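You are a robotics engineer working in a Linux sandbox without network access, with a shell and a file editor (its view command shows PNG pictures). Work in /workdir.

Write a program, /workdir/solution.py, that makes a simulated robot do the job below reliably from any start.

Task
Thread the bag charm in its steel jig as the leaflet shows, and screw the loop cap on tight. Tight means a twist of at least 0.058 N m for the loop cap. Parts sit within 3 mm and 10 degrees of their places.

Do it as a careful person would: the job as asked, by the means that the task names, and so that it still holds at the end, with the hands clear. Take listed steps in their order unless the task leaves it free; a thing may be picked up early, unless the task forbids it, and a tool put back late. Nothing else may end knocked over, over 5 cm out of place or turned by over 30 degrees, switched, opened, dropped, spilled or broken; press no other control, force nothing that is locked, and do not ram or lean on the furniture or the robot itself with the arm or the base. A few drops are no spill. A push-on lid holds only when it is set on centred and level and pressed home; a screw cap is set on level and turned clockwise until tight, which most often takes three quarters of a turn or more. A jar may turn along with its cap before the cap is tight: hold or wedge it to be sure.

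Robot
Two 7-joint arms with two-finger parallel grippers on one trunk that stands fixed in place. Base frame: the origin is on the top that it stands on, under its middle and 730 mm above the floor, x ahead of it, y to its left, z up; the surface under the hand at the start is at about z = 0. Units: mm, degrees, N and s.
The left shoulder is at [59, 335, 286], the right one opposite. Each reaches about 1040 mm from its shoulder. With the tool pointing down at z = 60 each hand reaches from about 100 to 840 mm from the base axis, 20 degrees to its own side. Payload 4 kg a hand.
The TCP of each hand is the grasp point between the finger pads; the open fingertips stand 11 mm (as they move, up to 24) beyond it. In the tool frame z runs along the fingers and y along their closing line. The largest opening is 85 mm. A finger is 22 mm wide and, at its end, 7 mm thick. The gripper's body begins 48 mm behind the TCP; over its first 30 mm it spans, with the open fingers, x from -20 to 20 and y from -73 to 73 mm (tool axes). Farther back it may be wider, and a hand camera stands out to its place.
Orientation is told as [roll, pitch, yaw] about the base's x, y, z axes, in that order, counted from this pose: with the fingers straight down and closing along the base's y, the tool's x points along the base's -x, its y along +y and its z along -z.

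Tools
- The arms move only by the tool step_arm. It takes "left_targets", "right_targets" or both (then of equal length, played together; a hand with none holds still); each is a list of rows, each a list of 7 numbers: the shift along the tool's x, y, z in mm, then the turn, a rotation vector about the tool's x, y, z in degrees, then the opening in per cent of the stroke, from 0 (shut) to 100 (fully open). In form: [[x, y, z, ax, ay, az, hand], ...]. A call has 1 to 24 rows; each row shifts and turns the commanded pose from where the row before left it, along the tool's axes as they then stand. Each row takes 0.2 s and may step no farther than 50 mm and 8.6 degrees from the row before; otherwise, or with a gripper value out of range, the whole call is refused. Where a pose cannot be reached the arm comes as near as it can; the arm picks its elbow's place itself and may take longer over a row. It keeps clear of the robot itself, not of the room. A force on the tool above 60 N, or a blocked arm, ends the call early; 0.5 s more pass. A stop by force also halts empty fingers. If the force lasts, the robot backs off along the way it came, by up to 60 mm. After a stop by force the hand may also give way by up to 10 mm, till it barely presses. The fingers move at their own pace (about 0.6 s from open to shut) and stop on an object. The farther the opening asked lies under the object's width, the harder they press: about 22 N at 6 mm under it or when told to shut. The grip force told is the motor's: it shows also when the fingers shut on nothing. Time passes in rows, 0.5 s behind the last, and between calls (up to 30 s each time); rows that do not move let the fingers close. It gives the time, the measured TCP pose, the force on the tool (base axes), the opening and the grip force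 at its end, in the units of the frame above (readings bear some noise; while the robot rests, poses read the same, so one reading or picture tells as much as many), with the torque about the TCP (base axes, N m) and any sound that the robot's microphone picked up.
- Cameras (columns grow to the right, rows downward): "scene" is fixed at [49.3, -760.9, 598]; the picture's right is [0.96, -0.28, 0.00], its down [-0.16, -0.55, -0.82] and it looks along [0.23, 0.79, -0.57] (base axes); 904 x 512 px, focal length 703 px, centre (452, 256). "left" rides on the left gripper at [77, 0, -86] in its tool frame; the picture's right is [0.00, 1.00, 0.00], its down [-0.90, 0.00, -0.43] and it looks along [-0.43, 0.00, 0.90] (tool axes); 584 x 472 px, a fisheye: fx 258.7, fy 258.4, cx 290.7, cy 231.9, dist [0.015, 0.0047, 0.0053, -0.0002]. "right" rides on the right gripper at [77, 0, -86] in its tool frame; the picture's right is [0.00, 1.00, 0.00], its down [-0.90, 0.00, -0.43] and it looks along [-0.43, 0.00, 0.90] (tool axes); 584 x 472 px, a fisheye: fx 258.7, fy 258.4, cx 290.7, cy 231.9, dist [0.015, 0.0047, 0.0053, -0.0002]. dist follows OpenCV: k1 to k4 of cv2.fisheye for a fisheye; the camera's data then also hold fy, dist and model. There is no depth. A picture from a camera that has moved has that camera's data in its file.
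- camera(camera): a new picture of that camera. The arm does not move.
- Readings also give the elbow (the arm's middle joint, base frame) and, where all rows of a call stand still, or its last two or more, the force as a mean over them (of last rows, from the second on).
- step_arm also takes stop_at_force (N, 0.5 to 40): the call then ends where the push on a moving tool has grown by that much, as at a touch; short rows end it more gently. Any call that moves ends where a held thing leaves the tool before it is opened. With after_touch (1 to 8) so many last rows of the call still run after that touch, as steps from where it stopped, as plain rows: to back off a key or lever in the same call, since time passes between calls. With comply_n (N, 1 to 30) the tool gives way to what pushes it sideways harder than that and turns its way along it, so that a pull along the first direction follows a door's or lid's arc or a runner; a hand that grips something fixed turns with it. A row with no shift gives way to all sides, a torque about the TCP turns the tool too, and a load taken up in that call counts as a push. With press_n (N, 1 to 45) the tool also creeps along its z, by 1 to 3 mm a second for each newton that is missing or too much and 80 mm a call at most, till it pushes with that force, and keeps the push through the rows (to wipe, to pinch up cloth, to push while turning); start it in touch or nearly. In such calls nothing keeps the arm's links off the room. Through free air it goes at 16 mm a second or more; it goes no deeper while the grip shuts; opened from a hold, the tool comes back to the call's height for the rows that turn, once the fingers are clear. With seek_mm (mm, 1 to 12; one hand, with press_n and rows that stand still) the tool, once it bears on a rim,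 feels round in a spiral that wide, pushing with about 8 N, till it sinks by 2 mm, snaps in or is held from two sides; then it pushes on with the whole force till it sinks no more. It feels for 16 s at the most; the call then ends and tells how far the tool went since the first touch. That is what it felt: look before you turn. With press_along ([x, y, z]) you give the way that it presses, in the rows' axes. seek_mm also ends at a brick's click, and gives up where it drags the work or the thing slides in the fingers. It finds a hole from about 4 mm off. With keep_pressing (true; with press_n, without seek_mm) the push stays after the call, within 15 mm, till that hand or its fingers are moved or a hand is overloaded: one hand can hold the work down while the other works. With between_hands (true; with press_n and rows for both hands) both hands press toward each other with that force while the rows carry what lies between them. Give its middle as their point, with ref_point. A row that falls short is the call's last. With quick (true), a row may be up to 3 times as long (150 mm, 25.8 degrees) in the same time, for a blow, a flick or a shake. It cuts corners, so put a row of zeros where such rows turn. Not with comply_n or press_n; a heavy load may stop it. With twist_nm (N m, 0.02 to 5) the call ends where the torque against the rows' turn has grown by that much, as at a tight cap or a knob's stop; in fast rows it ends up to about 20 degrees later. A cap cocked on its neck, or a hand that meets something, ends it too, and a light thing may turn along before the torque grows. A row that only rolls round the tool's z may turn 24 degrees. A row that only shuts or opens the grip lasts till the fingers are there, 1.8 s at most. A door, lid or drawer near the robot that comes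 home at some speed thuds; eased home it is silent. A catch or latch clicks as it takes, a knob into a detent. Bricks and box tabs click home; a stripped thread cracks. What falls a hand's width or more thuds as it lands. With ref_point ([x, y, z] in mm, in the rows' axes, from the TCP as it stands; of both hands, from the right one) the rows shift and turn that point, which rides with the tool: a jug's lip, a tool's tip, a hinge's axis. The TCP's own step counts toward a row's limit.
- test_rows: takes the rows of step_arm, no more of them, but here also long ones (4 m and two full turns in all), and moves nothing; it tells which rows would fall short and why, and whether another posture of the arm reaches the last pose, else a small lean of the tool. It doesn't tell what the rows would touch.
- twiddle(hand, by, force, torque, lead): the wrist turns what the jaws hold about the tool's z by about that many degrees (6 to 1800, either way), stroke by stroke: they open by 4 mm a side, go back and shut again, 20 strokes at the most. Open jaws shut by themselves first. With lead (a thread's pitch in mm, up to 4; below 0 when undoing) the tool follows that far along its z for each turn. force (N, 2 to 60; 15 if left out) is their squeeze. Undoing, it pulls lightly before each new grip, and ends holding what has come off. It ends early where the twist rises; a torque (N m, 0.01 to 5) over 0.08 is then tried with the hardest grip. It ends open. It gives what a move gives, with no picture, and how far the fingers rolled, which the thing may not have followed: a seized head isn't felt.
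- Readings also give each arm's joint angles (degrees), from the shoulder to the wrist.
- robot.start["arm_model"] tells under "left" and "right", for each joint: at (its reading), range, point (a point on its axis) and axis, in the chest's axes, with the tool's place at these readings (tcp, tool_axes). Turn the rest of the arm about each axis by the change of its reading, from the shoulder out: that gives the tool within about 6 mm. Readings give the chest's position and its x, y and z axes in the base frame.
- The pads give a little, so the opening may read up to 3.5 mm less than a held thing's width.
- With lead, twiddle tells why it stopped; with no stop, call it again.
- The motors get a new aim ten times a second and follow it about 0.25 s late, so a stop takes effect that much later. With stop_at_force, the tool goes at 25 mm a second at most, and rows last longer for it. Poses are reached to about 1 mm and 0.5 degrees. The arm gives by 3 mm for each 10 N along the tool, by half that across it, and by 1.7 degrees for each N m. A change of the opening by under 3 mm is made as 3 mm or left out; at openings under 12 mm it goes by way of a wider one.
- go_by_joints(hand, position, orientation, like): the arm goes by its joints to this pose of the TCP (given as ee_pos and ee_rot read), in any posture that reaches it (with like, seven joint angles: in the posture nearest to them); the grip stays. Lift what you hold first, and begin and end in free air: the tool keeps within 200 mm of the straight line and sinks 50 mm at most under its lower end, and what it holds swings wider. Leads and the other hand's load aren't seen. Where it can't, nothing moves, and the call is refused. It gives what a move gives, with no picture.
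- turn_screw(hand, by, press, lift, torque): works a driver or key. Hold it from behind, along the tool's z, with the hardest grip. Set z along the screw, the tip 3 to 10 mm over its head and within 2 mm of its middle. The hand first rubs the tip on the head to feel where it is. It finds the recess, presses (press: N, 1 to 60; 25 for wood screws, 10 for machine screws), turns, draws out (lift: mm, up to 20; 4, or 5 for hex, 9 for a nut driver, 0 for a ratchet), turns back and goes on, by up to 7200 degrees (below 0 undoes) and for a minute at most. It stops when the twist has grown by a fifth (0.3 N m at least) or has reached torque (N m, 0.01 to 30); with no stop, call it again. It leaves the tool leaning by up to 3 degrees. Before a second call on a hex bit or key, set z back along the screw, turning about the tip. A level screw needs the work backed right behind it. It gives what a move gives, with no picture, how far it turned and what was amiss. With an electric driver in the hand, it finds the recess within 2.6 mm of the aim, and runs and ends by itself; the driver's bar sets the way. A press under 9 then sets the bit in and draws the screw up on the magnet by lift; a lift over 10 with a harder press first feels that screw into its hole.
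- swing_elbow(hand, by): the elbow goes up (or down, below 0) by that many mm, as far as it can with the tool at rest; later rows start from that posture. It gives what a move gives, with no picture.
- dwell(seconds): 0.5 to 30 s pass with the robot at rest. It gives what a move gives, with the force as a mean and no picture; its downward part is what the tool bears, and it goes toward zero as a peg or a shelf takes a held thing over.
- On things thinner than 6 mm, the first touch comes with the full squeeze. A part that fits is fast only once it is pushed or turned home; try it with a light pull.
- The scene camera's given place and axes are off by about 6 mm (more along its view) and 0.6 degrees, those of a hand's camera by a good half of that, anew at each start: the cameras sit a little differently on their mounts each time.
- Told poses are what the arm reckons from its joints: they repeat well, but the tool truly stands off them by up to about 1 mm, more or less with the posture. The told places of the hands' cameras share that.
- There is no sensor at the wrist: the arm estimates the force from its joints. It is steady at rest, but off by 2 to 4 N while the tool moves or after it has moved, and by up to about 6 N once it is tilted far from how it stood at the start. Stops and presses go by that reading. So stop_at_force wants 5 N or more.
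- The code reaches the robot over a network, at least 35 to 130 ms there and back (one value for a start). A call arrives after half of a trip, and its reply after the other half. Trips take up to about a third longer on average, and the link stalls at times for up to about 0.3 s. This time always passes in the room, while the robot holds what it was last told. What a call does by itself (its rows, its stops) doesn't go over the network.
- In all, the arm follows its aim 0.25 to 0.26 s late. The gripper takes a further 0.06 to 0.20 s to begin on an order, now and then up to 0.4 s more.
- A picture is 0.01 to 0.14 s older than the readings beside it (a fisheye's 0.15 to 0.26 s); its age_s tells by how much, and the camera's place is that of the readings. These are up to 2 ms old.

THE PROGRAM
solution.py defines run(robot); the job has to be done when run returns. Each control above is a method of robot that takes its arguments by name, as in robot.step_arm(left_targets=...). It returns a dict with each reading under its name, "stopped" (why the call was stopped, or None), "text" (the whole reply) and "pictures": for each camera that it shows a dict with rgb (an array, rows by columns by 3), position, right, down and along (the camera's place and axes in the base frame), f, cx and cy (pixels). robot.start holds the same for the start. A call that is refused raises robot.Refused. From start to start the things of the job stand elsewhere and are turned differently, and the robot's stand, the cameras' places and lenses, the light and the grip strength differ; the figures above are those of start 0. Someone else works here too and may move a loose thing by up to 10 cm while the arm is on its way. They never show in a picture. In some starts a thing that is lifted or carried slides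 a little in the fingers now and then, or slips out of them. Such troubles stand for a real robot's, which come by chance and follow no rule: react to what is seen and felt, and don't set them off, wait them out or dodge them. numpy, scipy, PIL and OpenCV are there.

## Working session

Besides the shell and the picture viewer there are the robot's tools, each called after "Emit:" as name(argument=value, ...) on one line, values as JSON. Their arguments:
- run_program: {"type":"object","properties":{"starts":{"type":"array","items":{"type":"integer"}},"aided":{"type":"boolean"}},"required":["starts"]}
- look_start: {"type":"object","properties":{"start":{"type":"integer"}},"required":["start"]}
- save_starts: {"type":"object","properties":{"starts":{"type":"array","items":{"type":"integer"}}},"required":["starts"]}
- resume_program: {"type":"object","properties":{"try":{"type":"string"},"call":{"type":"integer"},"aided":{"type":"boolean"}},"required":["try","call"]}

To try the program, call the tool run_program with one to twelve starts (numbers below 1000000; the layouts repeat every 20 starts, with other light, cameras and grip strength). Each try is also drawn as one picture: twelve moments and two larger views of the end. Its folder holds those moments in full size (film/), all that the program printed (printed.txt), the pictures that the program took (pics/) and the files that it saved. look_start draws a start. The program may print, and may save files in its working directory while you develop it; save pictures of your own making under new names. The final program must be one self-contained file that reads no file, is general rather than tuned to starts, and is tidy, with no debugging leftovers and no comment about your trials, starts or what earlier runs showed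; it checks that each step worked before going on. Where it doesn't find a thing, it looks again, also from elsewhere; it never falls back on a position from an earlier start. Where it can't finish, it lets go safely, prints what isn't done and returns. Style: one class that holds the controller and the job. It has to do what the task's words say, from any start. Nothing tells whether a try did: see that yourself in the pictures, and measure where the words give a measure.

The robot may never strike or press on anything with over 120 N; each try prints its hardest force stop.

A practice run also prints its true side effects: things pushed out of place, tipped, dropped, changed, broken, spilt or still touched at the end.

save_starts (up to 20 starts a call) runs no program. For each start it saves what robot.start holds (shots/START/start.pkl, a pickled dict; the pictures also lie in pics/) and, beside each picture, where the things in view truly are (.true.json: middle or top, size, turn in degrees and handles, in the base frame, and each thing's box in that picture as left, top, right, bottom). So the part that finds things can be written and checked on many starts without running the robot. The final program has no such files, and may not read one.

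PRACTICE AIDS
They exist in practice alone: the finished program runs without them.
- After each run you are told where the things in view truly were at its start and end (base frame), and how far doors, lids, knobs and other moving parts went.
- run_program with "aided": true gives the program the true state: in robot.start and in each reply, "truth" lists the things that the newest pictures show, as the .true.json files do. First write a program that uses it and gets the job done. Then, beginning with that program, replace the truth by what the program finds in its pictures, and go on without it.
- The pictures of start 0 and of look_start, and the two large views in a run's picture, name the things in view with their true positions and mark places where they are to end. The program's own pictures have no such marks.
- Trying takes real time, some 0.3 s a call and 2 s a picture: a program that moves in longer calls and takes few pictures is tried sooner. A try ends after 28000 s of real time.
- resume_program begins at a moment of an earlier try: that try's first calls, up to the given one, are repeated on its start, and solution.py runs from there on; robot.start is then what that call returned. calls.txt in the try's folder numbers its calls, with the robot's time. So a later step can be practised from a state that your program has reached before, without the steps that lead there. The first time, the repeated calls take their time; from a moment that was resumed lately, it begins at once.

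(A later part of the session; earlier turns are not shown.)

```bash
cd /workdir && wc -l src/*.py && cat src/00_head.py src/10_motion.py
```

```text
   91 src/00_head.py
  293 src/10_motion.py
  114 src/20_sight.py
  182 src/21_fit.py
  156 src/22_find.py
  168 src/30_plan.py
  406 src/40_job.py
    4 src/50_run.py
  148 src/aided.py
    1 src/am.py
  121 src/dev.py
    9 src/dev_init.py
   16 src/hold.py
 1709 total
"""Threads the bag charm in its jig and screws the loop cap on. Units: mm, degrees, N."""
from collections import namedtuple
from itertools import product
from types import SimpleNamespace as Record

import cv2
import numpy as np
from scipy import ndimage
from scipy.sparse.csgraph import dijkstra
from scipy.spatial.transform import Rotation

HANDS = ("right", "left")
SIDE = {"left": 1.0, "right": -1.0}
X, Y, Z = np.eye(3)
DOWN = np.diag([-1.0, 1.0, -1.0])

# The gripper, in its tool frame.
STROKE, PAD_END, PAD_HALF, PALM = 85.0, 24.0, 11.0, -48.0
LENS = np.array([77.0, 0.0, -86.0])

# The work board and what is fitted to it, in the board's frame.
BOARD = np.array([110.0, 190.0, 9.0])
JIG_AT, HOLDER_AT = np.array([-20.0, 0.0, 0.0]), np.array([72.0, 125.0, 0.0])
PINS = [(x, y) for x in (-62.0, 0.0) for y in (-155.0, -95.0, 95.0, 155.0)] + [(72.0, -125.0)]
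PLATE_TOP, JIG_TOP, SLOT_FLOOR = 19.0, 37.0, 21.0
BAR_LENGTH, COLLAR_TOP = 127.0, 36.0
CAP_GRIP, LOOP_GRIP, PITCH, TIGHT = 168.0, 179.0, 0.7, 0.058
CELL = 2.0
LOOP_YAW = 90.0 + 55.0
DETOUR = 9.0
EMPTY = np.zeros((0, 4))

# Hues as log(red / green), log(green / blue) against the table's.
HUES = {"wood": (0.18, 0.25), "aluminium": (-0.02, -0.07), "copper": (0.43, 0.32), "brass": (0.14, 0.49),
        "pink": (0.41, -0.24), "teal": (-1.06, -0.1), "purple": (0.35, -0.8)}

# The parts in the leaflet's order. A part's frame has z along the bar; its bulk lies that far up from its middle.
BAR, CAP = "charm bar", "loop cap"
Part = namedtuple("Part", "shape colour width height bulk reversible letter", defaults=[0.0, False, None])
PARTS = {
    BAR: Part("bar", "brass", 3.2, BAR_LENGTH, bulk=-48.0),
    "wooden bead": Part("ball", "wood", 18.0, 16.0, reversible=True),
    "aluminium cube": Part("cube", "aluminium", 14.0, 14.0, letter="Y"),
    "copper cube": Part("cube", "copper", 14.0, 14.0, reversible=True, letter="O"),
    "brass cube": Part("cube", "brass", 14.0, 14.0, letter="J"),
    "pink bead": Part("disc", "pink", 20.0, 10.0, reversible=True),
    "teal bead": Part("ball", "teal", 17.0, 15.0, reversible=True),
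    CAP: Part("cap", "brass", 14.0, 14.0, bulk=3.0),
}
LOOK_ALIKES = {"aluminium cube": "pink bead", "brass cube": CAP, CAP: "brass cube"}
LETTERS = {
    "Y": [[(0, -3.7), (0, -2), (0, -0.3), (1.25, 1.6), (2.5, 3.5)], [(0, -0.3), (-1.25, 1.6), (-2.5, 3.5)]],
    "O": [[(2.9 * np.cos(angle), 3.3 * np.sin(angle)) for angle in np.linspace(0, 2 * np.pi, 11)]],
    "J": [[(-0.6, 3.1), (1.5, 3.1), (1.5, 0.5), (1.5, -2.1), (0.7, -3.2), (-1.1, -3.2), (-2.2, -1.9)]],
}


class Failed(Exception):
    """A step that did not work."""


class OutOfReach(Failed):
    """A pose that an arm cannot take, or has no clear way to."""


class Lost(Exception):
    """A thing that cannot be found."""


def unit(v):
    v = np.asarray(v, float)
    return v / (np.linalg.norm(v, axis=-1, keepdims=True) + 1e-12)


def turn(axis, angle):
    """Rotation matrices about an axis, for one angle or many."""
    return Rotation.from_rotvec(np.multiply.outer(angle, axis), degrees=True).as_matrix()


def heading(v):
    return np.degrees(np.arctan2(v[..., 1], v[..., 0]))


def frame(z, near_x):
    """Axes (as columns) with the given z, and x as near as can be to near_x."""
    z = unit(z)
    y = unit(np.cross(z, near_x))
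    return np.stack([np.cross(y, z), y, np.broadcast_to(z, y.shape)], -1)


class CharmJob:
    # ------------------------------------------------------------------ arm model

    def read_arms(self):
        """Takes the shoulders, link lengths and joint ranges from the robot's own model."""
        self.arm = {}
        for hand in HANDS:
            model = self.robot.start["arm_model"][hand]
            point = np.array(model["point"] + [model["tcp"]]) + self.state["chest position"]
            shoulder = np.array([*point[0, :2], point[1, 2]])
            lengths = np.linalg.norm(np.diff([shoulder, *point[3::2]], axis=0), axis=1)
            self.arm[hand] = Record(shoulder=shoulder, lengths=lengths, range=np.array(model["range"]))

    def postures(self, hand, pos, axes):
        """Elbow-up joint angles for many tool poses, and how far each is from a limit or a singularity."""
        arm, side = self.arm[hand], SIDE[hand]
        upper, fore, tool = arm.lengths
        pos, axes = np.reshape(pos, (-1, 3)), np.reshape(axes, (-1, 3, 3))
        reach = pos - tool * axes[:, :, 2] - arm.shoulder
        span, out = np.linalg.norm(reach, axis=1), np.hypot(reach[:, 0], reach[:, 1])
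        swing = np.degrees(np.arctan2(reach[:, 1], reach[:, 0]))
        elbow = np.arccos(np.clip((span ** 2 - upper ** 2 - fore ** 2) / (2 * upper * fore), -1, 1))
        lean = np.arctan2(out, reach[:, 2]) - np.arctan2(fore * np.sin(elbow), upper + fore * np.cos(elbow))
        lean, elbow = np.degrees(lean), np.degrees(elbow)
        rest = np.swapaxes(turn(Z, swing) @ turn(Y, lean + elbow), 1, 2) @ axes * [-1, -1, 1]
        flip = np.where(rest[:, 0, 2] < -0.8 * np.hypot(rest[:, 0, 2], rest[:, 1, 2]), -1, 1)
        wrist = np.degrees([np.arctan2(flip * rest[:, 1, 2], flip * rest[:, 0, 2]),
                            flip * np.arccos(np.clip(rest[:, 2, 2], -1, 1)),
                            np.arctan2(flip * rest[:, 2, 1], -flip * rest[:, 2, 0])])
        joints = np.stack([-side * swing, lean, 0 * lean, elbow, side * wrist[0], wrist[1], side * wrist[2]], 1)
        room = np.minimum(joints - arm.range[:, 0], arm.range[:, 1] - joints)
        ease = np.min([room[:, 1:6].min(1), room[:, 6] / 2, abs(wrist[1]) - 6, elbow - 20, (out - 90) / 3,
                       (135 - abs(swing)) / 2], axis=0)
        return joints, ease

    def chain(self, hand, joints):
        """Elbow, wrist, tool place and tool axes for many postures."""
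        arm, side = self.arm[hand], SIDE[hand]
        q = (np.reshape(joints, (-1, 7)) * [-side, 1, side, 1, side, 1, side]).T
        upper = turn(Z, q[0]) @ turn(Y, q[1]) @ turn(Z, q[2])
        fore = upper @ turn(Y, q[3]) @ turn(Z, q[4])
        axes = fore @ turn(Y, q[5]) @ turn(Z, q[6]) * [-1, -1, 1]
        elbow = arm.shoulder + arm.lengths[0] * upper[:, :, 2]
        wrist = elbow + arm.lengths[1] * fore[:, :, 2]
        return elbow, wrist, wrist + arm.lengths[2] * axes[:, :, 2], axes

    @staticmethod
    def finger_end(gap):
        """How far the fingertips stand beyond the TCP at an opening."""
        return PAD_END - 57.0 + np.sqrt(57.0 ** 2 - (gap / 2 - 6.2) ** 2)

    def finger_balls(self, gap):
        """The two fingers as balls (x, y, z, radius) in the tool frame."""
        end, half = self.finger_end(gap), gap / 2
        balls = [(x, half + y, end - z, 0) for x in (-11, -5.5, 0, 5.5, 11) for y in (0, 7) for z in (0, 7, 14)]
        balls += [(x, half + 8, end - z, 8) for x in (-4, 4) for z in (18, 30)]
        return np.concatenate([balls, np.multiply(balls, [1, -1, 1, 1])])

    @staticmethod
    def hand_balls(gap):
        """The knuckles, body, cameras and wrist as balls in the tool frame."""
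        half = gap / 2
        paired = [(0, half + 18, -26, 20), (0, half + 22, -45, 20), (0, 45, -62, 24), (0, 18, -72, 24),
                  (68, 24, -158, 27)]
        middle = [(0, 0, z, 41) for z in range(-105, -290, -25)]
        middle += [(85, 0, -103, 26), (55, 0, -125, 15), (-45, 0, -110, 28)]
        return np.concatenate([paired, np.multiply(paired, [1, -1, 1, 1]), middle])

    @staticmethod
    def carried(balls, pos, axes):
        """Tool-frame balls in the base frame, for many tool poses."""
        centres = np.reshape(pos, (-1, 1, 3)) + balls[:, :3] @ np.swapaxes(np.reshape(axes, (-1, 3, 3)), 1, 2)
        return np.concatenate([centres, np.broadcast_to(balls[:, 3:], (*centres.shape[:2], 1))], 2)

    def arm_balls(self, hand, joints, tool_balls):
        """The arm's links and the given tool balls in the base frame, for many postures."""
        elbow, wrist, pos, axes = self.chain(hand, joints)
        shoulder = self.arm[hand].shoulder
        links = [(shoulder + t * (elbow - shoulder), r) for t, r in ((0.5, 55), (0.75, 62), (1, 76))]
        links += [(elbow + t * (wrist - elbow), r) for t, r in ((0.25, 62), (0.5, 50), (0.75, 48), (1, 60))]
        links = np.stack([np.column_stack([c, np.full(len(c), r)]) for c, r in links], 1)
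        return np.concatenate([links, self.carried(tool_balls, pos, axes)], 1)

    # ------------------------------------------------------------------ keeping clear

    def on_board(self, place):
        return self.board.pos + self.board.axes @ place

    def filled(self):
        """How far up from its foot the bar is covered."""
        return COLLAR_TOP + sum(PARTS[name].height for name in self.done if name != BAR)

    def fixtures(self):
        """The robot's stand, the walls and the leaflet as boxes (origin, axes, low corner, high corner)."""
        boxes = [(np.zeros(3), np.eye(3), low, high) for low, high in (
            ((-125, -24, 0), (52, 24, 118)), ((-125, -24, 82), (74, 24, 118)), ((-38, -38, 0), (38, 38, 75)),
            ((-24, -52, 0), (24, 52, 50)))]
        boxes.append((110 * Z, turn(Y, -13.0), (-24, -20, 0), (18, 20, 900)))
        boxes.append((110 * Z, turn(Y, -13.0), (-90, -90, 740), (90, 90, 950)))
        if self.board:
            boxes += [(self.board.pos, self.board.axes, low, high) for low, high in (
                ((-2000, 515, 0), (2000, 900, 2000)), ((-2000, -1200, 0), (2000, -640, 2000)),
                ((385, -2000, 0), (900, 2000, 2000)))]
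        if self.leaflet:
            boxes.append((self.leaflet.pos, self.leaflet.axes, (0, -270, 0), (150, 270, 305)))
        return boxes

    def obstacles(self, with_bar):
        """All boxes that the arms keep off."""
        boxes = self.fixtures() + [(np.zeros(3), np.eye(3), (-2000, -2000, -500), (2000, 2000, 0))]
        if self.board:
            local = [(-BOARD, BOARD), (HOLDER_AT - (10, 19, 0), HOLDER_AT + (10, 19, 23))]
            local += [((x - 2, y - 2, 0), (x + 2, y + 2, 17)) for x, y in PINS]
            boxes += [(self.board.pos, self.board.axes, low, high) for low, high in local]
        if self.jig:
            boxes += [(self.jig.pos, self.jig.axes, (-x, -y, 0), (x, y, z))
                      for x, y, z in ((30, 40, PLATE_TOP), (10, 20, JIG_TOP))]
        if self.bar and with_bar:
            boxes += [(self.bar.pos, self.bar.axes, (-r, -r, 0), (r, r, z))
                      for r, z in ((9, self.filled() + 15 * (CAP in self.done)), (3, BAR_LENGTH))]
        return boxes

    @staticmethod
    def distances(points, boxes):
        """How far each point is from each box; negative inside it."""
        origins, axes, low, high = (np.float32(column) for column in zip(*boxes))
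        middles = np.einsum("bi,bij->jb", origins, axes) + (low + high).T / 2
        out = abs(np.float32(points) @ axes.T - middles[:, None]) - (high - low).T[:, None] / 2
        return np.sqrt(np.square(np.maximum(out, 0)).sum(0)) + np.minimum(out.max(0), 0)

    def clearance(self, hand, balls, with_bar=True):
        """For many sets of balls, the least distance of each set to every obstacle and to the other arm."""
        centres, radii = balls[..., :3], balls[..., 3]
        boxes = self.distances(centres.reshape(-1, 3), self.obstacles(with_bar)).reshape(*radii.shape, -1)
        gaps = list((boxes - radii[..., None]).min(1).T)
        for arm in self.arm.values():
            offset = centres - arm.shoulder
            column = np.hypot(np.hypot(offset[..., 0], offset[..., 1]), np.maximum(offset[..., 2], 0)) - 50
            gaps.append((np.minimum(column, np.linalg.norm(offset, axis=2) - 76) - radii).min(1))
        other = self.other(hand)
        bulk = np.array([(0, 0, -25, 75), (25, 0, -125, 90), (0, 0, -230, 55)])
        if self.pose(other)[0][2] < 400:
            bulk = np.concatenate([self.hand_balls(self.gap(other)), [(0, 0, 6, 20 + self.gap(other) / 2)]])
        apart = [(np.linalg.norm(centres - ball[:3], axis=2) - ball[3] - radii).min(1)
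                 for ball in self.arm_balls(other, self.joints(other), bulk)[0]]
        return np.stack(gaps + [np.min(apart, 0) - 15], 1)

    def rate_poses(self, hand, pos, axes, gap, with_bar=True, fingers=True):
        """A cost for each tool pose: infinite out of reach or too near something, zero when easy."""
        joints, ease = self.postures(hand, pos, axes)
        cost = np.full(len(joints), np.inf)
        good = ease > 3
        if good.any():
            tool = np.concatenate([self.hand_balls(gap)] + [self.finger_balls(gap)[::3]] * fingers)
            room = self.clearance(hand, self.arm_balls(hand, joints[good], tool), with_bar).min(1)
            squeeze = np.maximum(1 - ease[good] / 18, 0) ** 2 + np.maximum(1 - room / 30, 0) ** 2
            cost[good] = np.where(room > 4, 3 * squeeze, np.inf)
        return cost

    def way_is_clear(self, hand, start, end):
        """Whether the straight way between two postures keeps the arm and its load off everything."""
        way = np.linspace(start, end, int(abs(end - start).max() / 2) + 8)
        gap = self.opening[hand]
        tool = np.concatenate([self.hand_balls(gap), self.finger_balls(gap)[::3], self.load[hand]])
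        room = self.clearance(hand, self.arm_balls(hand, way, tool))
        ends = np.minimum(room[0], room[-1])
        return bool((room >= np.minimum(np.minimum(0.6 * ends, ends - 1), 20)).all())

    # ------------------------------------------------------------------ moving

    @staticmethod
    def other(hand):
        return HANDS[1 - HANDS.index(hand)]

    def joints(self, hand):
        return np.array(self.state[hand + "_joint angles"])

    def pose(self, hand):
        """The measured place and axes of a tool."""
        axes = Rotation.from_euler("xyz", self.state[hand + "_ee_rot"], degrees=True).as_matrix() @ DOWN
        return np.array(self.state[hand + "_ee_pos"]), axes

    def gap(self, hand):
        return self.state[hand + "_finger_gap"]

    @staticmethod
    def rest_pose(hand):
        return np.array([390.0, 325.0 * SIDE[hand], 510.0]), turn(Y, -10.0) @ turn(Z, 180.0) @ DOWN

    def hop(self, hand, pos, axes, joints, splits=3):
        """One move by the joints; a move that the robot refuses is made in halves."""
        angles = Rotation.from_matrix(axes @ DOWN).as_euler("xyz", degrees=True)
        try:
            self.state = self.robot.go_by_joints(hand=hand, position=pos.tolist(), orientation=angles.tolist(),
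                                                 like=joints.tolist())
        except self.robot.Refused as refusal:
            if not splits:
                raise OutOfReach(f"the {hand} arm cannot get there ({refusal})") from None
            middle = (self.joints(hand) + joints) / 2
            _, _, via_pos, via_axes = self.chain(hand, middle)
            self.hop(hand, via_pos[0], via_axes[0], middle, splits - 1)
            self.hop(hand, pos, axes, joints, splits - 1)
            return
        self.trail[hand] = [self.aim[hand], *self.trail[hand][:11]]
        self.aim[hand] = self.pose(hand) if self.state["stopped"] else (pos, axes)
        if self.state["stopped"]:
            raise Failed(f"the {hand} arm was stopped on its way ({self.state['stopped']})")

    def waypoints(self, hand, here, goal):
        """Poses that a way may pass: the last ones taken, those over both of its ends, and a grid over the work."""
        stops = list(self.trail[hand])
        for pos, axes in (here, goal):
            level = frame(-Z, axes[:, 0])
            stops += [(pos - 50 * axes[:, 2], axes), (pos + (90, 0, 50), axes)]
            for height in (90, 150, 210, 270, 340):
                if height > pos[2]:
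                    stops.append((np.array([*pos[:2], height]), axes))
                stops.append((np.array([*(pos - 150 * axes[:, 2])[:2], height]), level))
            for x, y, z in ((300, 0, 230), (400, 100, 300), (250, 100, 320), (330, 250, 340), (300, -100, 230),
                            (180, -60, 210), (200, -170, 130), (330, -180, 200)):
                stops.append((np.array([x, y * SIDE[hand], z], float), level))
        return stops

    def travel(self, hand, pos, axes):
        """Takes the tool to a pose in free air by the shortest clear chain of joint moves."""
        stops = [self.aim[hand], (pos, axes)] + self.waypoints(hand, self.aim[hand], (pos, axes))
        joints, ease = self.postures(hand, [p for p, _ in stops], [a for _, a in stops])
        joints[0], ease[0] = self.joints(hand), 1
        length = 25 + np.linalg.norm((joints[:, None] - joints) * (1, 1, 1, 1, 0.5, 0.7, 0.3), axis=2)
        length *= np.outer(ease > 0, ease > 0)
        clear = set()
        while True:
            after = dijkstra(length, indices=1, return_predecessors=True)[1]
            if after[0] < 0:
                raise OutOfReach(f"no clear way for the {hand} arm")
            route = [0]
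            while route[-1] != 1:
                route.append(after[route[-1]])
            for leg in zip(route, route[1:]):
                if leg not in clear and not self.way_is_clear(hand, *joints[list(leg)]):
                    length[leg] = length[leg[::-1]] = 0
                    break
                clear.add(leg)
            else:
                break
        for stop in route[1:]:
            self.hop(hand, *stops[stop], joints[stop])

    def park(self, hand):
        pos, axes = self.rest_pose(hand)
        if np.linalg.norm(self.pose(hand)[0] - pos) > 5:
            self.travel(hand, pos, axes)

    def play(self, hand, rows, **options):
        opening = 100 * self.opening[hand] / STROKE
        self.state = self.robot.step_arm(**{hand + "_targets": [[*map(float, row), opening] for row in rows]},
                                         **options)

    def slide(self, hand, pos, axes=None, step=10.0, **options):
        """Moves the tool in a straight line. Tells whether it went all the way."""
        start, start_axes = self.aim[hand]
        axes = start_axes if axes is None else axes
        shift = pos - start
        spin = Rotation.from_matrix(start_axes.T @ axes).as_rotvec(degrees=True)
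        count = int(np.clip(np.ceil(max(np.linalg.norm(shift) / step, np.linalg.norm(spin) / 5)), 1, 24))
        self.play(hand, [[*shift @ start_axes @ turn(spin, i / count) / count, *spin / count]
                         for i in range(count)], **options)
        reached = self.pose(hand)
        if self.state["stopped"]:
            pos = start + unit(shift) * ((reached[0] - start) @ unit(shift))
        on_line = np.linalg.norm(reached[0] - pos) < 3 and abs(reached[1] - axes).max() < 0.03
        self.aim[hand] = (pos, axes) if on_line else reached
        return on_line and not self.state["stopped"]

    def shift(self, hand, by, **options):
        return self.slide(hand, self.aim[hand][0] + by, **options)

    def set_grip(self, hand, gap):
        self.opening[hand] = float(gap)
        self.play(hand, [np.zeros(6)])

    def feel(self, hand):
        """The mean force and torque on a tool at rest."""
        self.state = self.robot.dwell(seconds=1.5)
        return np.array([*self.state[hand + "_ft_force"], *self.state[hand + "_ft_torque"]])

    def easiest(self, hand, pos, axes, cost=0.0):
        """Of many tool poses the one that costs least with the way to it."""
        pos, axes = np.array(pos), np.array(axes)
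        effort = abs(self.postures(hand, pos, axes)[0] - self.joints(hand)).max(1) / 150
        cost = cost + effort + self.rate_poses(hand, pos, axes, self.opening[hand])
        if np.isinf(cost.min()):
            raise OutOfReach(f"the {hand} hand cannot get there")
        return pos[cost.argmin()], axes[cost.argmin()]
```

```bash
cd /workdir && cat src/40_job.py src/50_run.py
```

```text
    # ------------------------------------------------------------------ the job

    def __init__(self, robot):
        self.robot, self.state = robot, robot.start
        self.random = np.random.default_rng(0)
        self.read_arms()
        self.aim = {hand: self.pose(hand) for hand in HANDS}
        self.opening = dict.fromkeys(HANDS, STROKE)
        self.load = dict.fromkeys(HANDS, EMPTY)
        self.lens = dict.fromkeys(HANDS, np.zeros(6))
        self.trail = dict.fromkeys(HANDS, ())
        self.equations, self.table_hue, self.last_seen, self.done = {}, {}, {}, []
        self.board = self.jig = self.bar = self.leaflet = self.map = None

    def survey(self):
        """Finds the board, the leaflet and the jig, fits both cameras and maps the loose parts."""
        for hand in HANDS:
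            self.park(hand)
        views = [self.snap(hand) for hand in HANDS]
        self.board = next(filter(None, map(self.find_board, views)), None)
        for hand in HANDS:
            if not self.board:
                views += self.look(hand, 290 * X, Z, 480)
                self.board = self.find_board(views[-1])
        if not self.board:
            raise Lost("the work board is nowhere to be seen")
        self.find_leaflet(views)
        self.bar = Record(pos=self.on_board(HOLDER_AT + BOARD[2] * Z), axes=self.board.axes)
        views += self.look_around()
        own = {hand: [view for view in views if view.hand == hand] for hand in HANDS}
        for hand in HANDS:
            self.calibrate(hand, own[hand])
        x, y, yaw = np.mean([self.lens[hand][6:9] for hand in HANDS], 0)
        self.board = Record(pos=np.array([x, y, 0]), axes=turn(Z, yaw))
        self.jig = self.refit("jig", views[2:], Record(pos=self.on_board(JIG_AT), axes=self.board.axes),
                              [2 * X, 2 * Y], [3 * Z])
        if self.jig.mark < 0.8:
            raise Lost("the jig is not on the work board")
        self.lay_out_map()
        for hand in HANDS:
            self.learn_table(hand, own[hand])
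        for view in views:
            self.remember(view)

    def sight_bar(self, hand, pos, axes):
        """Pictures from both sides of a tool pose; the tool ends at that pose."""
        views = []
        for side in (1, -1):
            reaches = np.array([65.0, 45.0, 25.0, 0.0])
            self.travel(hand, *self.easiest(hand, pos + side * np.outer(reaches, axes[:, 1]), [axes] * 4, -reaches / 10))
            views.append(self.snap(hand))
        self.travel(hand, pos, axes)
        return views

    def fit_bar(self, views, foot):
        return self.refit("rod", views, Record(pos=foot, axes=self.jig.axes), [0.1 * X, 0.1 * Y], [0.6 * X, 0.8 * Y])

    def fit_jig(self, views):
        found = self.refit("jig", views, self.jig, [0.7 * X, 0.7 * Y], [Z])
        if found.mark > 1.1:
            self.jig = found

    def keep_hold(self, hand):
        if self.gap(hand) < 1.5:
            raise Failed("the part has slipped from the fingers")

    def peck(self, hand, pos):
        """Lowers the held thing through a tool place until it meets something. Gives where the tool came to."""
        self.slide(hand, np.array([*pos[:2], self.aim[hand][0][2]]), step=5)
        self.slide(hand, pos - 11 * Z, step=1, stop_at_force=6)
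        self.keep_hold(hand)
        return self.pose(hand)[0]

    def feel_in(self, hand, name, held, pos):
        """Lowers a held part onto its mate, which it should meet with the tool at a place, and tries round about
        until it sinks in. The camera cannot tell how far along its line of sight the part sits in the fingers, but
        the height of a miss does. The cap sinks in so little that its first try is therefore meant to miss."""
        axes = self.aim[hand][1]
        play, depth = (0.8 if name == BAR else 1.3), 7.0
        level, sight = frame(Z, np.cross(axes[:, 1], Z)), axes @ unit(LENS - self.bulk(name, held))
        offsets = play / 3 * np.stack(np.meshgrid(*[np.arange(-12, 13)] * 2, 0), -1)[:, :, 0]
        chance = (1 + (((offsets @ level)[..., :2] / (1.2, 0.9)) ** 2).sum(-1)) ** -2
        lag, clear = np.zeros(3), pos[2] + 5
        self.slide(hand, pos + 11 * Z)
        for count in range(12):
            offset = offsets.reshape(-1, 3)[ndimage.gaussian_filter(chance, 1.7, mode="constant").argmax()]
            reached = self.peck(hand, pos + (4.5 * level[:, 1] if name == CAP and not count else offset) - lag)
            early = reached[2] - pos[2]
            if early < -depth:
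                return
            if abs(early) > 2:
                pos, chance = pos + early * np.array([*sight[:2] / max(sight[2], 0.7), 1]), np.sqrt(chance)
            depth = 3.2 if name == CAP else depth
            lag = (lag + reached - self.aim[hand][0]) * (0.5, 0.5, 0)
            chance *= 1 - 0.95 * np.exp(-(np.linalg.norm((offsets + pos - reached)[..., :2], axis=-1) / play) ** 4)
            self.slide(hand, np.array([*self.aim[hand][0][:2], max(clear, pos[2] + 5)]), step=5)
        raise Failed("it does not go in")

    def take_up(self, hand, name, held, height):
        """Lifts the part that the fingers have shut on."""
        along = np.linspace(-1, 1, 5) * max(PARTS[name].height / 2 - 10, 0)
        self.load[hand] = np.column_stack([held.pos + np.outer(along, held.axes[:, 2]), [12] * 5])
        self.shift(hand, height * Z, step=8)
        self.keep_hold(hand)

    def draw_bar(self):
        """Takes the bar from its holder by the tip. Gives the hand and the bar's pose in the tool."""
        foot, grip = self.on_board(HOLDER_AT + BOARD[2] * Z), (BAR_LENGTH - 6) * Z
        places = [base + grip + lift * Z for base in (foot, self.jig.pos + SLOT_FLOOR * Z) for lift in (0, 50)]
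        hand, axes = min(product(HANDS, self.board.axes @ turn(Z, np.array([90.0, -90.0])) @ DOWN),
                         key=lambda way: self.rate_poses(way[0], places, [way[1]] * 4, 30, with_bar=False).sum())
        self.park(self.other(hand))
        self.set_grip(hand, 40)
        self.bar = bar = self.fit_bar(self.sight_bar(hand, places[1], axes), foot)
        if bar.mark < 0.7:
            self.bar = None
            raise Failed("it is not in its holder")
        if not self.slide(hand, foot + bar.axes @ grip * (0, 1, 1), stop_at_force=8):
            raise Failed("something is in the way of the fingers")
        self.set_grip(hand, 0)
        self.keep_hold(hand)
        plumb = frame(bar.axes[:, 2] * (0, 1, 1), self.board.axes[:, 0])
        held = Record(pos=(bar.pos + BAR_LENGTH / 2 * plumb[:, 2] - self.pose(hand)[0]) @ axes * (1, 0, 1),
                      axes=axes.T @ plumb)
        self.take_up(hand, BAR, held, 45)
        self.bar = None
        return hand, held

    def nudge(self, name, thing):
        hand, stroke = self.plan_nudge(name, thing)
        self.set_grip(hand, 3)
        self.travel(hand, stroke.pos + 30 * Z, stroke.axes)
        self.shift(hand, -12 * Z)
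        if self.slide(hand, stroke.pos, step=3, stop_at_force=6):
            self.shift(hand, stroke.way, step=2, stop_at_force=6)
        self.shift(hand, 40 * Z)
        self.forget(self.bulk(name, thing))
        self.note_place(hand, name, self.bulk(name, thing) + 0.7 * stroke.way)

    def note_place(self, hand, name, place):
        """Enters a part that has just been moved in the map."""
        self.last_seen[name] = place
        self.forget(place)
        self.set_grip(hand, STROKE)
        self.remember(self.snap(hand))

    def pick(self, name, thing, grasp):
        """Takes up a loose part. Gives its pose in the tool."""
        hand, axes = grasp.hand, grasp.axes
        self.set_grip(hand, grasp.gap)
        self.travel(hand, grasp.pos - 30 * axes[:, 2], axes)
        view = self.snap(hand)
        seen = self.refit(name, [view], thing, [0.5 * X, 0.5 * Y], [1.5 * Z], behind_fingers=False)
        if seen.mark < 0.75 or np.linalg.norm(seen.pos - thing.pos) > 3:
            self.remember(view)
            raise Failed("it no longer lies where it was seen")
        goal = seen.pos - axes @ grasp.seat
        self.slide(hand, goal - 20 * axes[:, 2])
        self.slide(hand, goal, step=3, stop_at_force=8)
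        if np.linalg.norm(self.pose(hand)[0] - goal) > 2.5:
            raise Failed("something is in the way of the fingers")
        self.set_grip(hand, 0)
        if not -3.5 < self.gap(hand) - grasp.width < 2:
            raise Failed("the fingers have not closed on it squarely")
        pos, axes = self.pose(hand)
        held = Record(pos=(seen.pos - pos) @ axes * (1, 0, 1), axes=grasp.axes.T @ thing.axes)
        self.take_up(hand, name, held, 25)
        self.forget(self.bulk(name, seen))
        return held

    def fit_held(self, name, views, held):
        """How a part sits in the fingers, as far as pictures from that hand tell."""
        pos, axes = views[0].tool
        views = [Record(**{**vars(views[0]), "tones": view.tones}) for view in views]
        across = axes @ unit(np.cross(Y, LENS - self.bulk(name, held)))
        turns = {"ball": axes.T * 4, "bar": [axes[:, 1]]}.get(PARTS[name].shape, [2.5 * axes[:, 1]])
        found = self.refit(name, views, Record(pos=pos + axes @ held.pos, axes=axes @ held.axes), [1.3 * across], turns,
                           behind_fingers=name == BAR)
        return Record(pos=(found.pos - pos) @ axes, axes=axes.T @ found.axes, mark=found.mark)

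    def set_down(self, hand, name, held):
        pos, axes = self.plan_set_down(hand, name, held)
        self.travel(hand, pos + 25 * Z, axes)
        self.keep_hold(hand)
        self.slide(hand, pos, step=3, stop_at_force=6)
        self.let_go(hand)
        self.note_place(hand, name, pos + axes @ self.bulk(name, held))

    def let_go(self, hand):
        """Opens the fingers and draws them back."""
        self.set_grip(hand, min(self.gap(hand) + 14, STROKE))
        self.load[hand] = EMPTY
        self.shift(hand, -35 * self.aim[hand][1][:, 2])

    def deliver(self, hand, name, held):
        """Brings a held part over the bar's tip, or the bar over the slot, down to its seat, and lets it go there."""
        part = PARTS[name]
        axes = self.best_delivery(hand, name, held)[1]
        foot = self.jig.pos + SLOT_FLOOR * Z
        high = foot + ((JIG_TOP - SLOT_FLOOR if name == BAR else BAR_LENGTH) + part.height / 2 + 25) * Z
        views = self.sight_bar(hand, high - axes @ held.pos, axes)
        self.keep_hold(hand)
        self.fit_jig(views)
        foot, mate = self.jig.pos + SLOT_FLOOR * Z, self.jig.pos + JIG_TOP * Z
        if name != BAR:
            bar = self.fit_bar(views, foot)
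            if bar.mark < 0.6:
                raise Failed("the bar's tip is not to be seen")
            mate = bar.pos + BAR_LENGTH * bar.axes[:, 2]
        held = self.fit_held(name, views, held)
        if held.mark < 1.1:
            raise Failed("it has shifted in the fingers")
        hole = axes @ held.axes[:, 2]
        slant = np.degrees(np.cross(hole * np.sign(hole[2]), Z))
        if np.linalg.norm(slant) > {"ball": 6, "bar": 1.5}.get(part.shape, 10):
            axes = turn(slant, 1.0) @ axes
            self.slide(hand, high - axes @ held.pos, axes)
        lead = axes @ held.axes[:, 2] if name == BAR else Z
        self.feel_in(hand, name, held, mate + part.height / 2 * lead - axes @ held.pos)
        upright = -axes[2, 2]
        place = self.seat_on_bar(name) + (1 + 7 * np.sqrt(1 - upright ** 2)) * Z
        place[2] = max(place[2], mate[2] - (held.pos[2] - PALM - 3) / upright)
        place[2] = min(place[2] + 99 * (name == CAP), (self.aim[hand][0] + axes @ held.pos)[2])
        for _ in range(3):
            if self.slide(hand, place - axes @ held.pos, step=4, stop_at_force=8):
                break
        self.set_grip(hand, max(part.width + 14, 28))
        self.load[hand] = EMPTY
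        self.slide(hand, np.array([*self.aim[hand][0][:2], SLOT_FLOOR + BAR_LENGTH + 38 + 20 * upright]))

    def seated(self, hand, name):
        """Whether a part is seen at its seat, from one side or another."""
        guess = Record(pos=self.seat_on_bar(name) + 3 * (name == CAP) * Z, axes=self.jig.axes)
        turns = {BAR: [X, Y], CAP: [40 * Z]}.get(name, [5 * Z])
        for aside in (0.5, 1.5, -0.5):
            views = self.look(hand, guess.pos, unit((-0.6, aside * SIDE[hand], 1)), 200)
            if views:
                found = self.refit(name, views, guess, [0.8 * X, 0.8 * Y, 0.3 * Z], turns, behind_fingers=False)
                if self.shows(name, views, found) and np.linalg.norm(found.pos - guess.pos) < guess.pos[2] / 22:
                    return True
        return False

    def fetch(self, name, mishaps):
        """Takes up a loose part and gives the hand and the part's pose in the tool, or pushes it out of a tight spot."""
        thing, hand = self.locate(name)
        grasp = self.plan_pick(name, thing, [hand], mishaps)
        if grasp.cost > 3 or mishaps:
            self.park(hand)
            grasp = self.plan_pick(name, thing, HANDS, mishaps)
        if np.isinf(grasp.cost) or mishaps > 2 and self.random.random() < 0.4:
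            self.nudge(name, thing)
            return None, None
        return grasp.hand, self.pick(name, thing, grasp)

    def advance(self, name, mishaps):
        """Takes a part a step on: out of a tight spot, onto another side, or to its seat."""
        hand, held = self.draw_bar() if name == BAR and self.bar else self.fetch(name, mishaps)
        if not held:
            return
        if self.best_delivery(hand, name, held)[0] > self.detour(name, held):
            self.set_down(hand, name, held)
            return
        try:
            self.deliver(hand, name, held)
        except Failed:
            if self.gap(hand) > 1.5:
                self.shift(hand, 20 * Z)
                self.set_down(hand, name, held)
                raise
            if np.linalg.norm((self.pose(hand)[0] - self.jig.pos)[:2]) > 35:
                raise
            self.let_go(hand)
        self.bar = Record(pos=self.jig.pos + SLOT_FLOOR * Z, axes=self.jig.axes)
        if not self.seated(hand, name):
            self.bar = None if name == BAR else self.bar
            raise Failed("it is not in its place")
        self.done.append(name)

    def thread(self, name):
        """Puts the next part on the bar, trying anew after each mishap."""
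        mishaps = 0
        for _ in range(16):
            try:
                self.advance(name, mishaps)
            except Failed as mishap:
                print(f"{name}: {mishap}")
                mishaps += 1
                self.clear_hands()
            if name in self.done:
                return
        raise Failed(f"the {name} could not be threaded")

    def clear_hands(self):
        for hand in HANDS:
            if self.pose(hand)[0][2] < 200:
                self.let_go(hand)
            self.load[hand] = EMPTY

    def hold_jig(self, hand):
        """Presses the jig's plate straight down with shut fingers, from the hand's own side."""
        axes = np.array([turn(Z, swing * SIDE[hand]) @ turn(Y, lean) @ turn(Z, roll) @ DOWN
                         for swing in range(30, 130, 10) for lean, roll in ((62.0, 0.0), (50.0, 90.0), (50.0, 270.0))])
        pos = self.jig.pos + self.jig.axes @ (15, 27 * SIDE[hand], PLATE_TOP + 9) - PAD_END * axes[:, :, 2]
        cost = self.rate_poses(hand, pos - 5 * Z, axes, 0, fingers=False) + 2 * abs(axes[:, 2, 1])
        self.set_grip(hand, 3)
        self.travel(hand, *self.easiest(hand, pos + 18 * Z, axes, cost))
        self.shift(hand, -8 * Z, step=2)
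        free = self.feel(hand)[:3]
        self.shift(hand, -18 * Z, step=1, stop_at_force=6)
        for _ in range(8):
            excess = self.feel(hand)[:3] - free - 15 * Z
            if np.linalg.norm(excess * (1, 1, 0.5)) < 1.5:
                break
            self.shift(hand, 0.3 * excess, step=1)
        if excess[2] < -8:
            raise Failed("the fingers have not met the jig")

    def over_cap(self, hand, loop_yaw, swing):
        """Takes the open fingers to both sides of the cap, from where the wrist can turn clockwise by the swing."""
        above = [self.jig.pos + (CAP_GRIP + 40) * Z] * 2
        axes = self.jig.axes @ turn(Z, loop_yaw + np.array([0, 180.0])) @ DOWN
        midway = self.postures(hand, above, axes)[0][:, 6] + SIDE[hand] * swing / 2
        self.set_grip(hand, 34)
        pos, axes = self.easiest(hand, above, axes, abs(midway) / 10)
        self.travel(hand, pos, axes)
        return axes

    def see_cap(self, hand):
        """The yaw of the cap's loop against the jig, and how far the cap leans off the jig's middle."""
        guess = Record(pos=self.jig.pos + (SLOT_FLOOR + BAR_LENGTH - 0.5) * Z, axes=self.jig.axes)
        cap = self.refit(CAP, [self.snap(hand)], guess, [2 * X, Y, 0.3 * Z], [40 * Z], count=3000, behind_fingers=False)
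        if cap.mark < 0.7:
            raise Failed("the cap is not on the bar")
        return heading(cap.axes[:, 0] @ self.jig.axes), (cap.pos - self.jig.pos) @ self.jig.axes[:, 0]

    def spin_cap(self, hand):
        """Runs the cap down its thread by its body, until it resists or no longer follows the fingers."""
        axes, grip, last = self.over_cap(hand, 90, 135), self.jig.pos + CAP_GRIP * Z, None
        self.slide(hand, grip, step=4, stop_at_force=8)
        for stroke in range(20):
            self.state = self.robot.twiddle(hand=hand, by=135, lead=PITCH, torque=0.07)
            resists = "twist" in (self.state["stopped"] or "")
            self.hop(hand, grip, axes, self.postures(hand, grip, axes)[0][0])
            yaw = self.see_cap(hand)[0] if resists or stroke >= 10 else None
            if last is not None and abs((yaw - last + 90) % 180 - 90) < 15 or resists and stroke >= 10:
                self.shift(hand, 40 * Z)
                return yaw
            last = yaw
        raise Failed("the cap does not take its thread")

    def tighten_cap(self):
        """Screws the cap down, then gives it the last twist by its loop while the other hand holds the jig."""
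        hand = "left" if self.jig.pos[1] > 0 else "right"
        holder = self.other(hand)
        self.park(holder)
        yaw = self.spin_cap(hand)
        self.park(hand)
        self.hold_jig(holder)
        axes = self.over_cap(hand, yaw, 90)
        self.fit_jig([self.snap(hand)])
        loop = self.jig.pos + LOOP_GRIP * Z
        self.slide(hand, loop, step=4, stop_at_force=8)
        self.set_grip(hand, 0)
        if not 2 < self.gap(hand) < 9:
            raise Failed("the fingers have missed the cap's loop")
        slack, thickness = self.feel(hand)[5], self.gap(hand)
        in_line = (yaw - 90) % 180
        for angle in np.arange(in_line if 25 < in_line < 60 else 35, 100, 12):
            self.slide(hand, loop, turn(Z, -angle) @ axes)
            if self.feel(hand)[5] - slack > TIGHT + 0.02 or self.gap(hand) > thickness + 0.7:
                break
        else:
            raise Failed("the cap does not get tight")
        self.slide(hand, loop, turn(Z, 4 - angle) @ axes)
        self.let_go(hand)
        self.shift(holder, 20 * Z)
        self.park(hand)
        self.park(holder)
        self.straighten_bar(hand)

    def straighten_bar(self, hand):
        """The tag has play in its slot: sets the bar upright by shutting the fingers round the cap."""
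        for _ in range(4):
            self.over_cap(hand, 90, 0)
            self.fit_jig([self.snap(hand)])
            lean = self.see_cap(hand)[1]
            if abs(lean) < 1.8:
                return
            self.slide(hand, self.jig.pos + self.jig.axes @ (-0.15 * lean, 0, CAP_GRIP), step=4, stop_at_force=8)
            self.set_grip(hand, PARTS[CAP].width + 1)
            self.let_go(hand)

    def work(self):
        try:
            self.survey()
            self.stand_bar()
            for name in PARTS:
                self.thread(name)
            self.tighten_cap()
            print("The charm is threaded and its cap is tight.")
        except (Failed, Lost, self.robot.Refused) as problem:
            print(f"Not done: {problem}. In place: {', '.join(self.done) or 'nothing'}.")
            self.clear_hands()
        for hand in sorted(HANDS, key=lambda hand: -self.pose(hand)[0][2]):
            self.park(hand)


def run(robot):
    CharmJob(robot).work()
```

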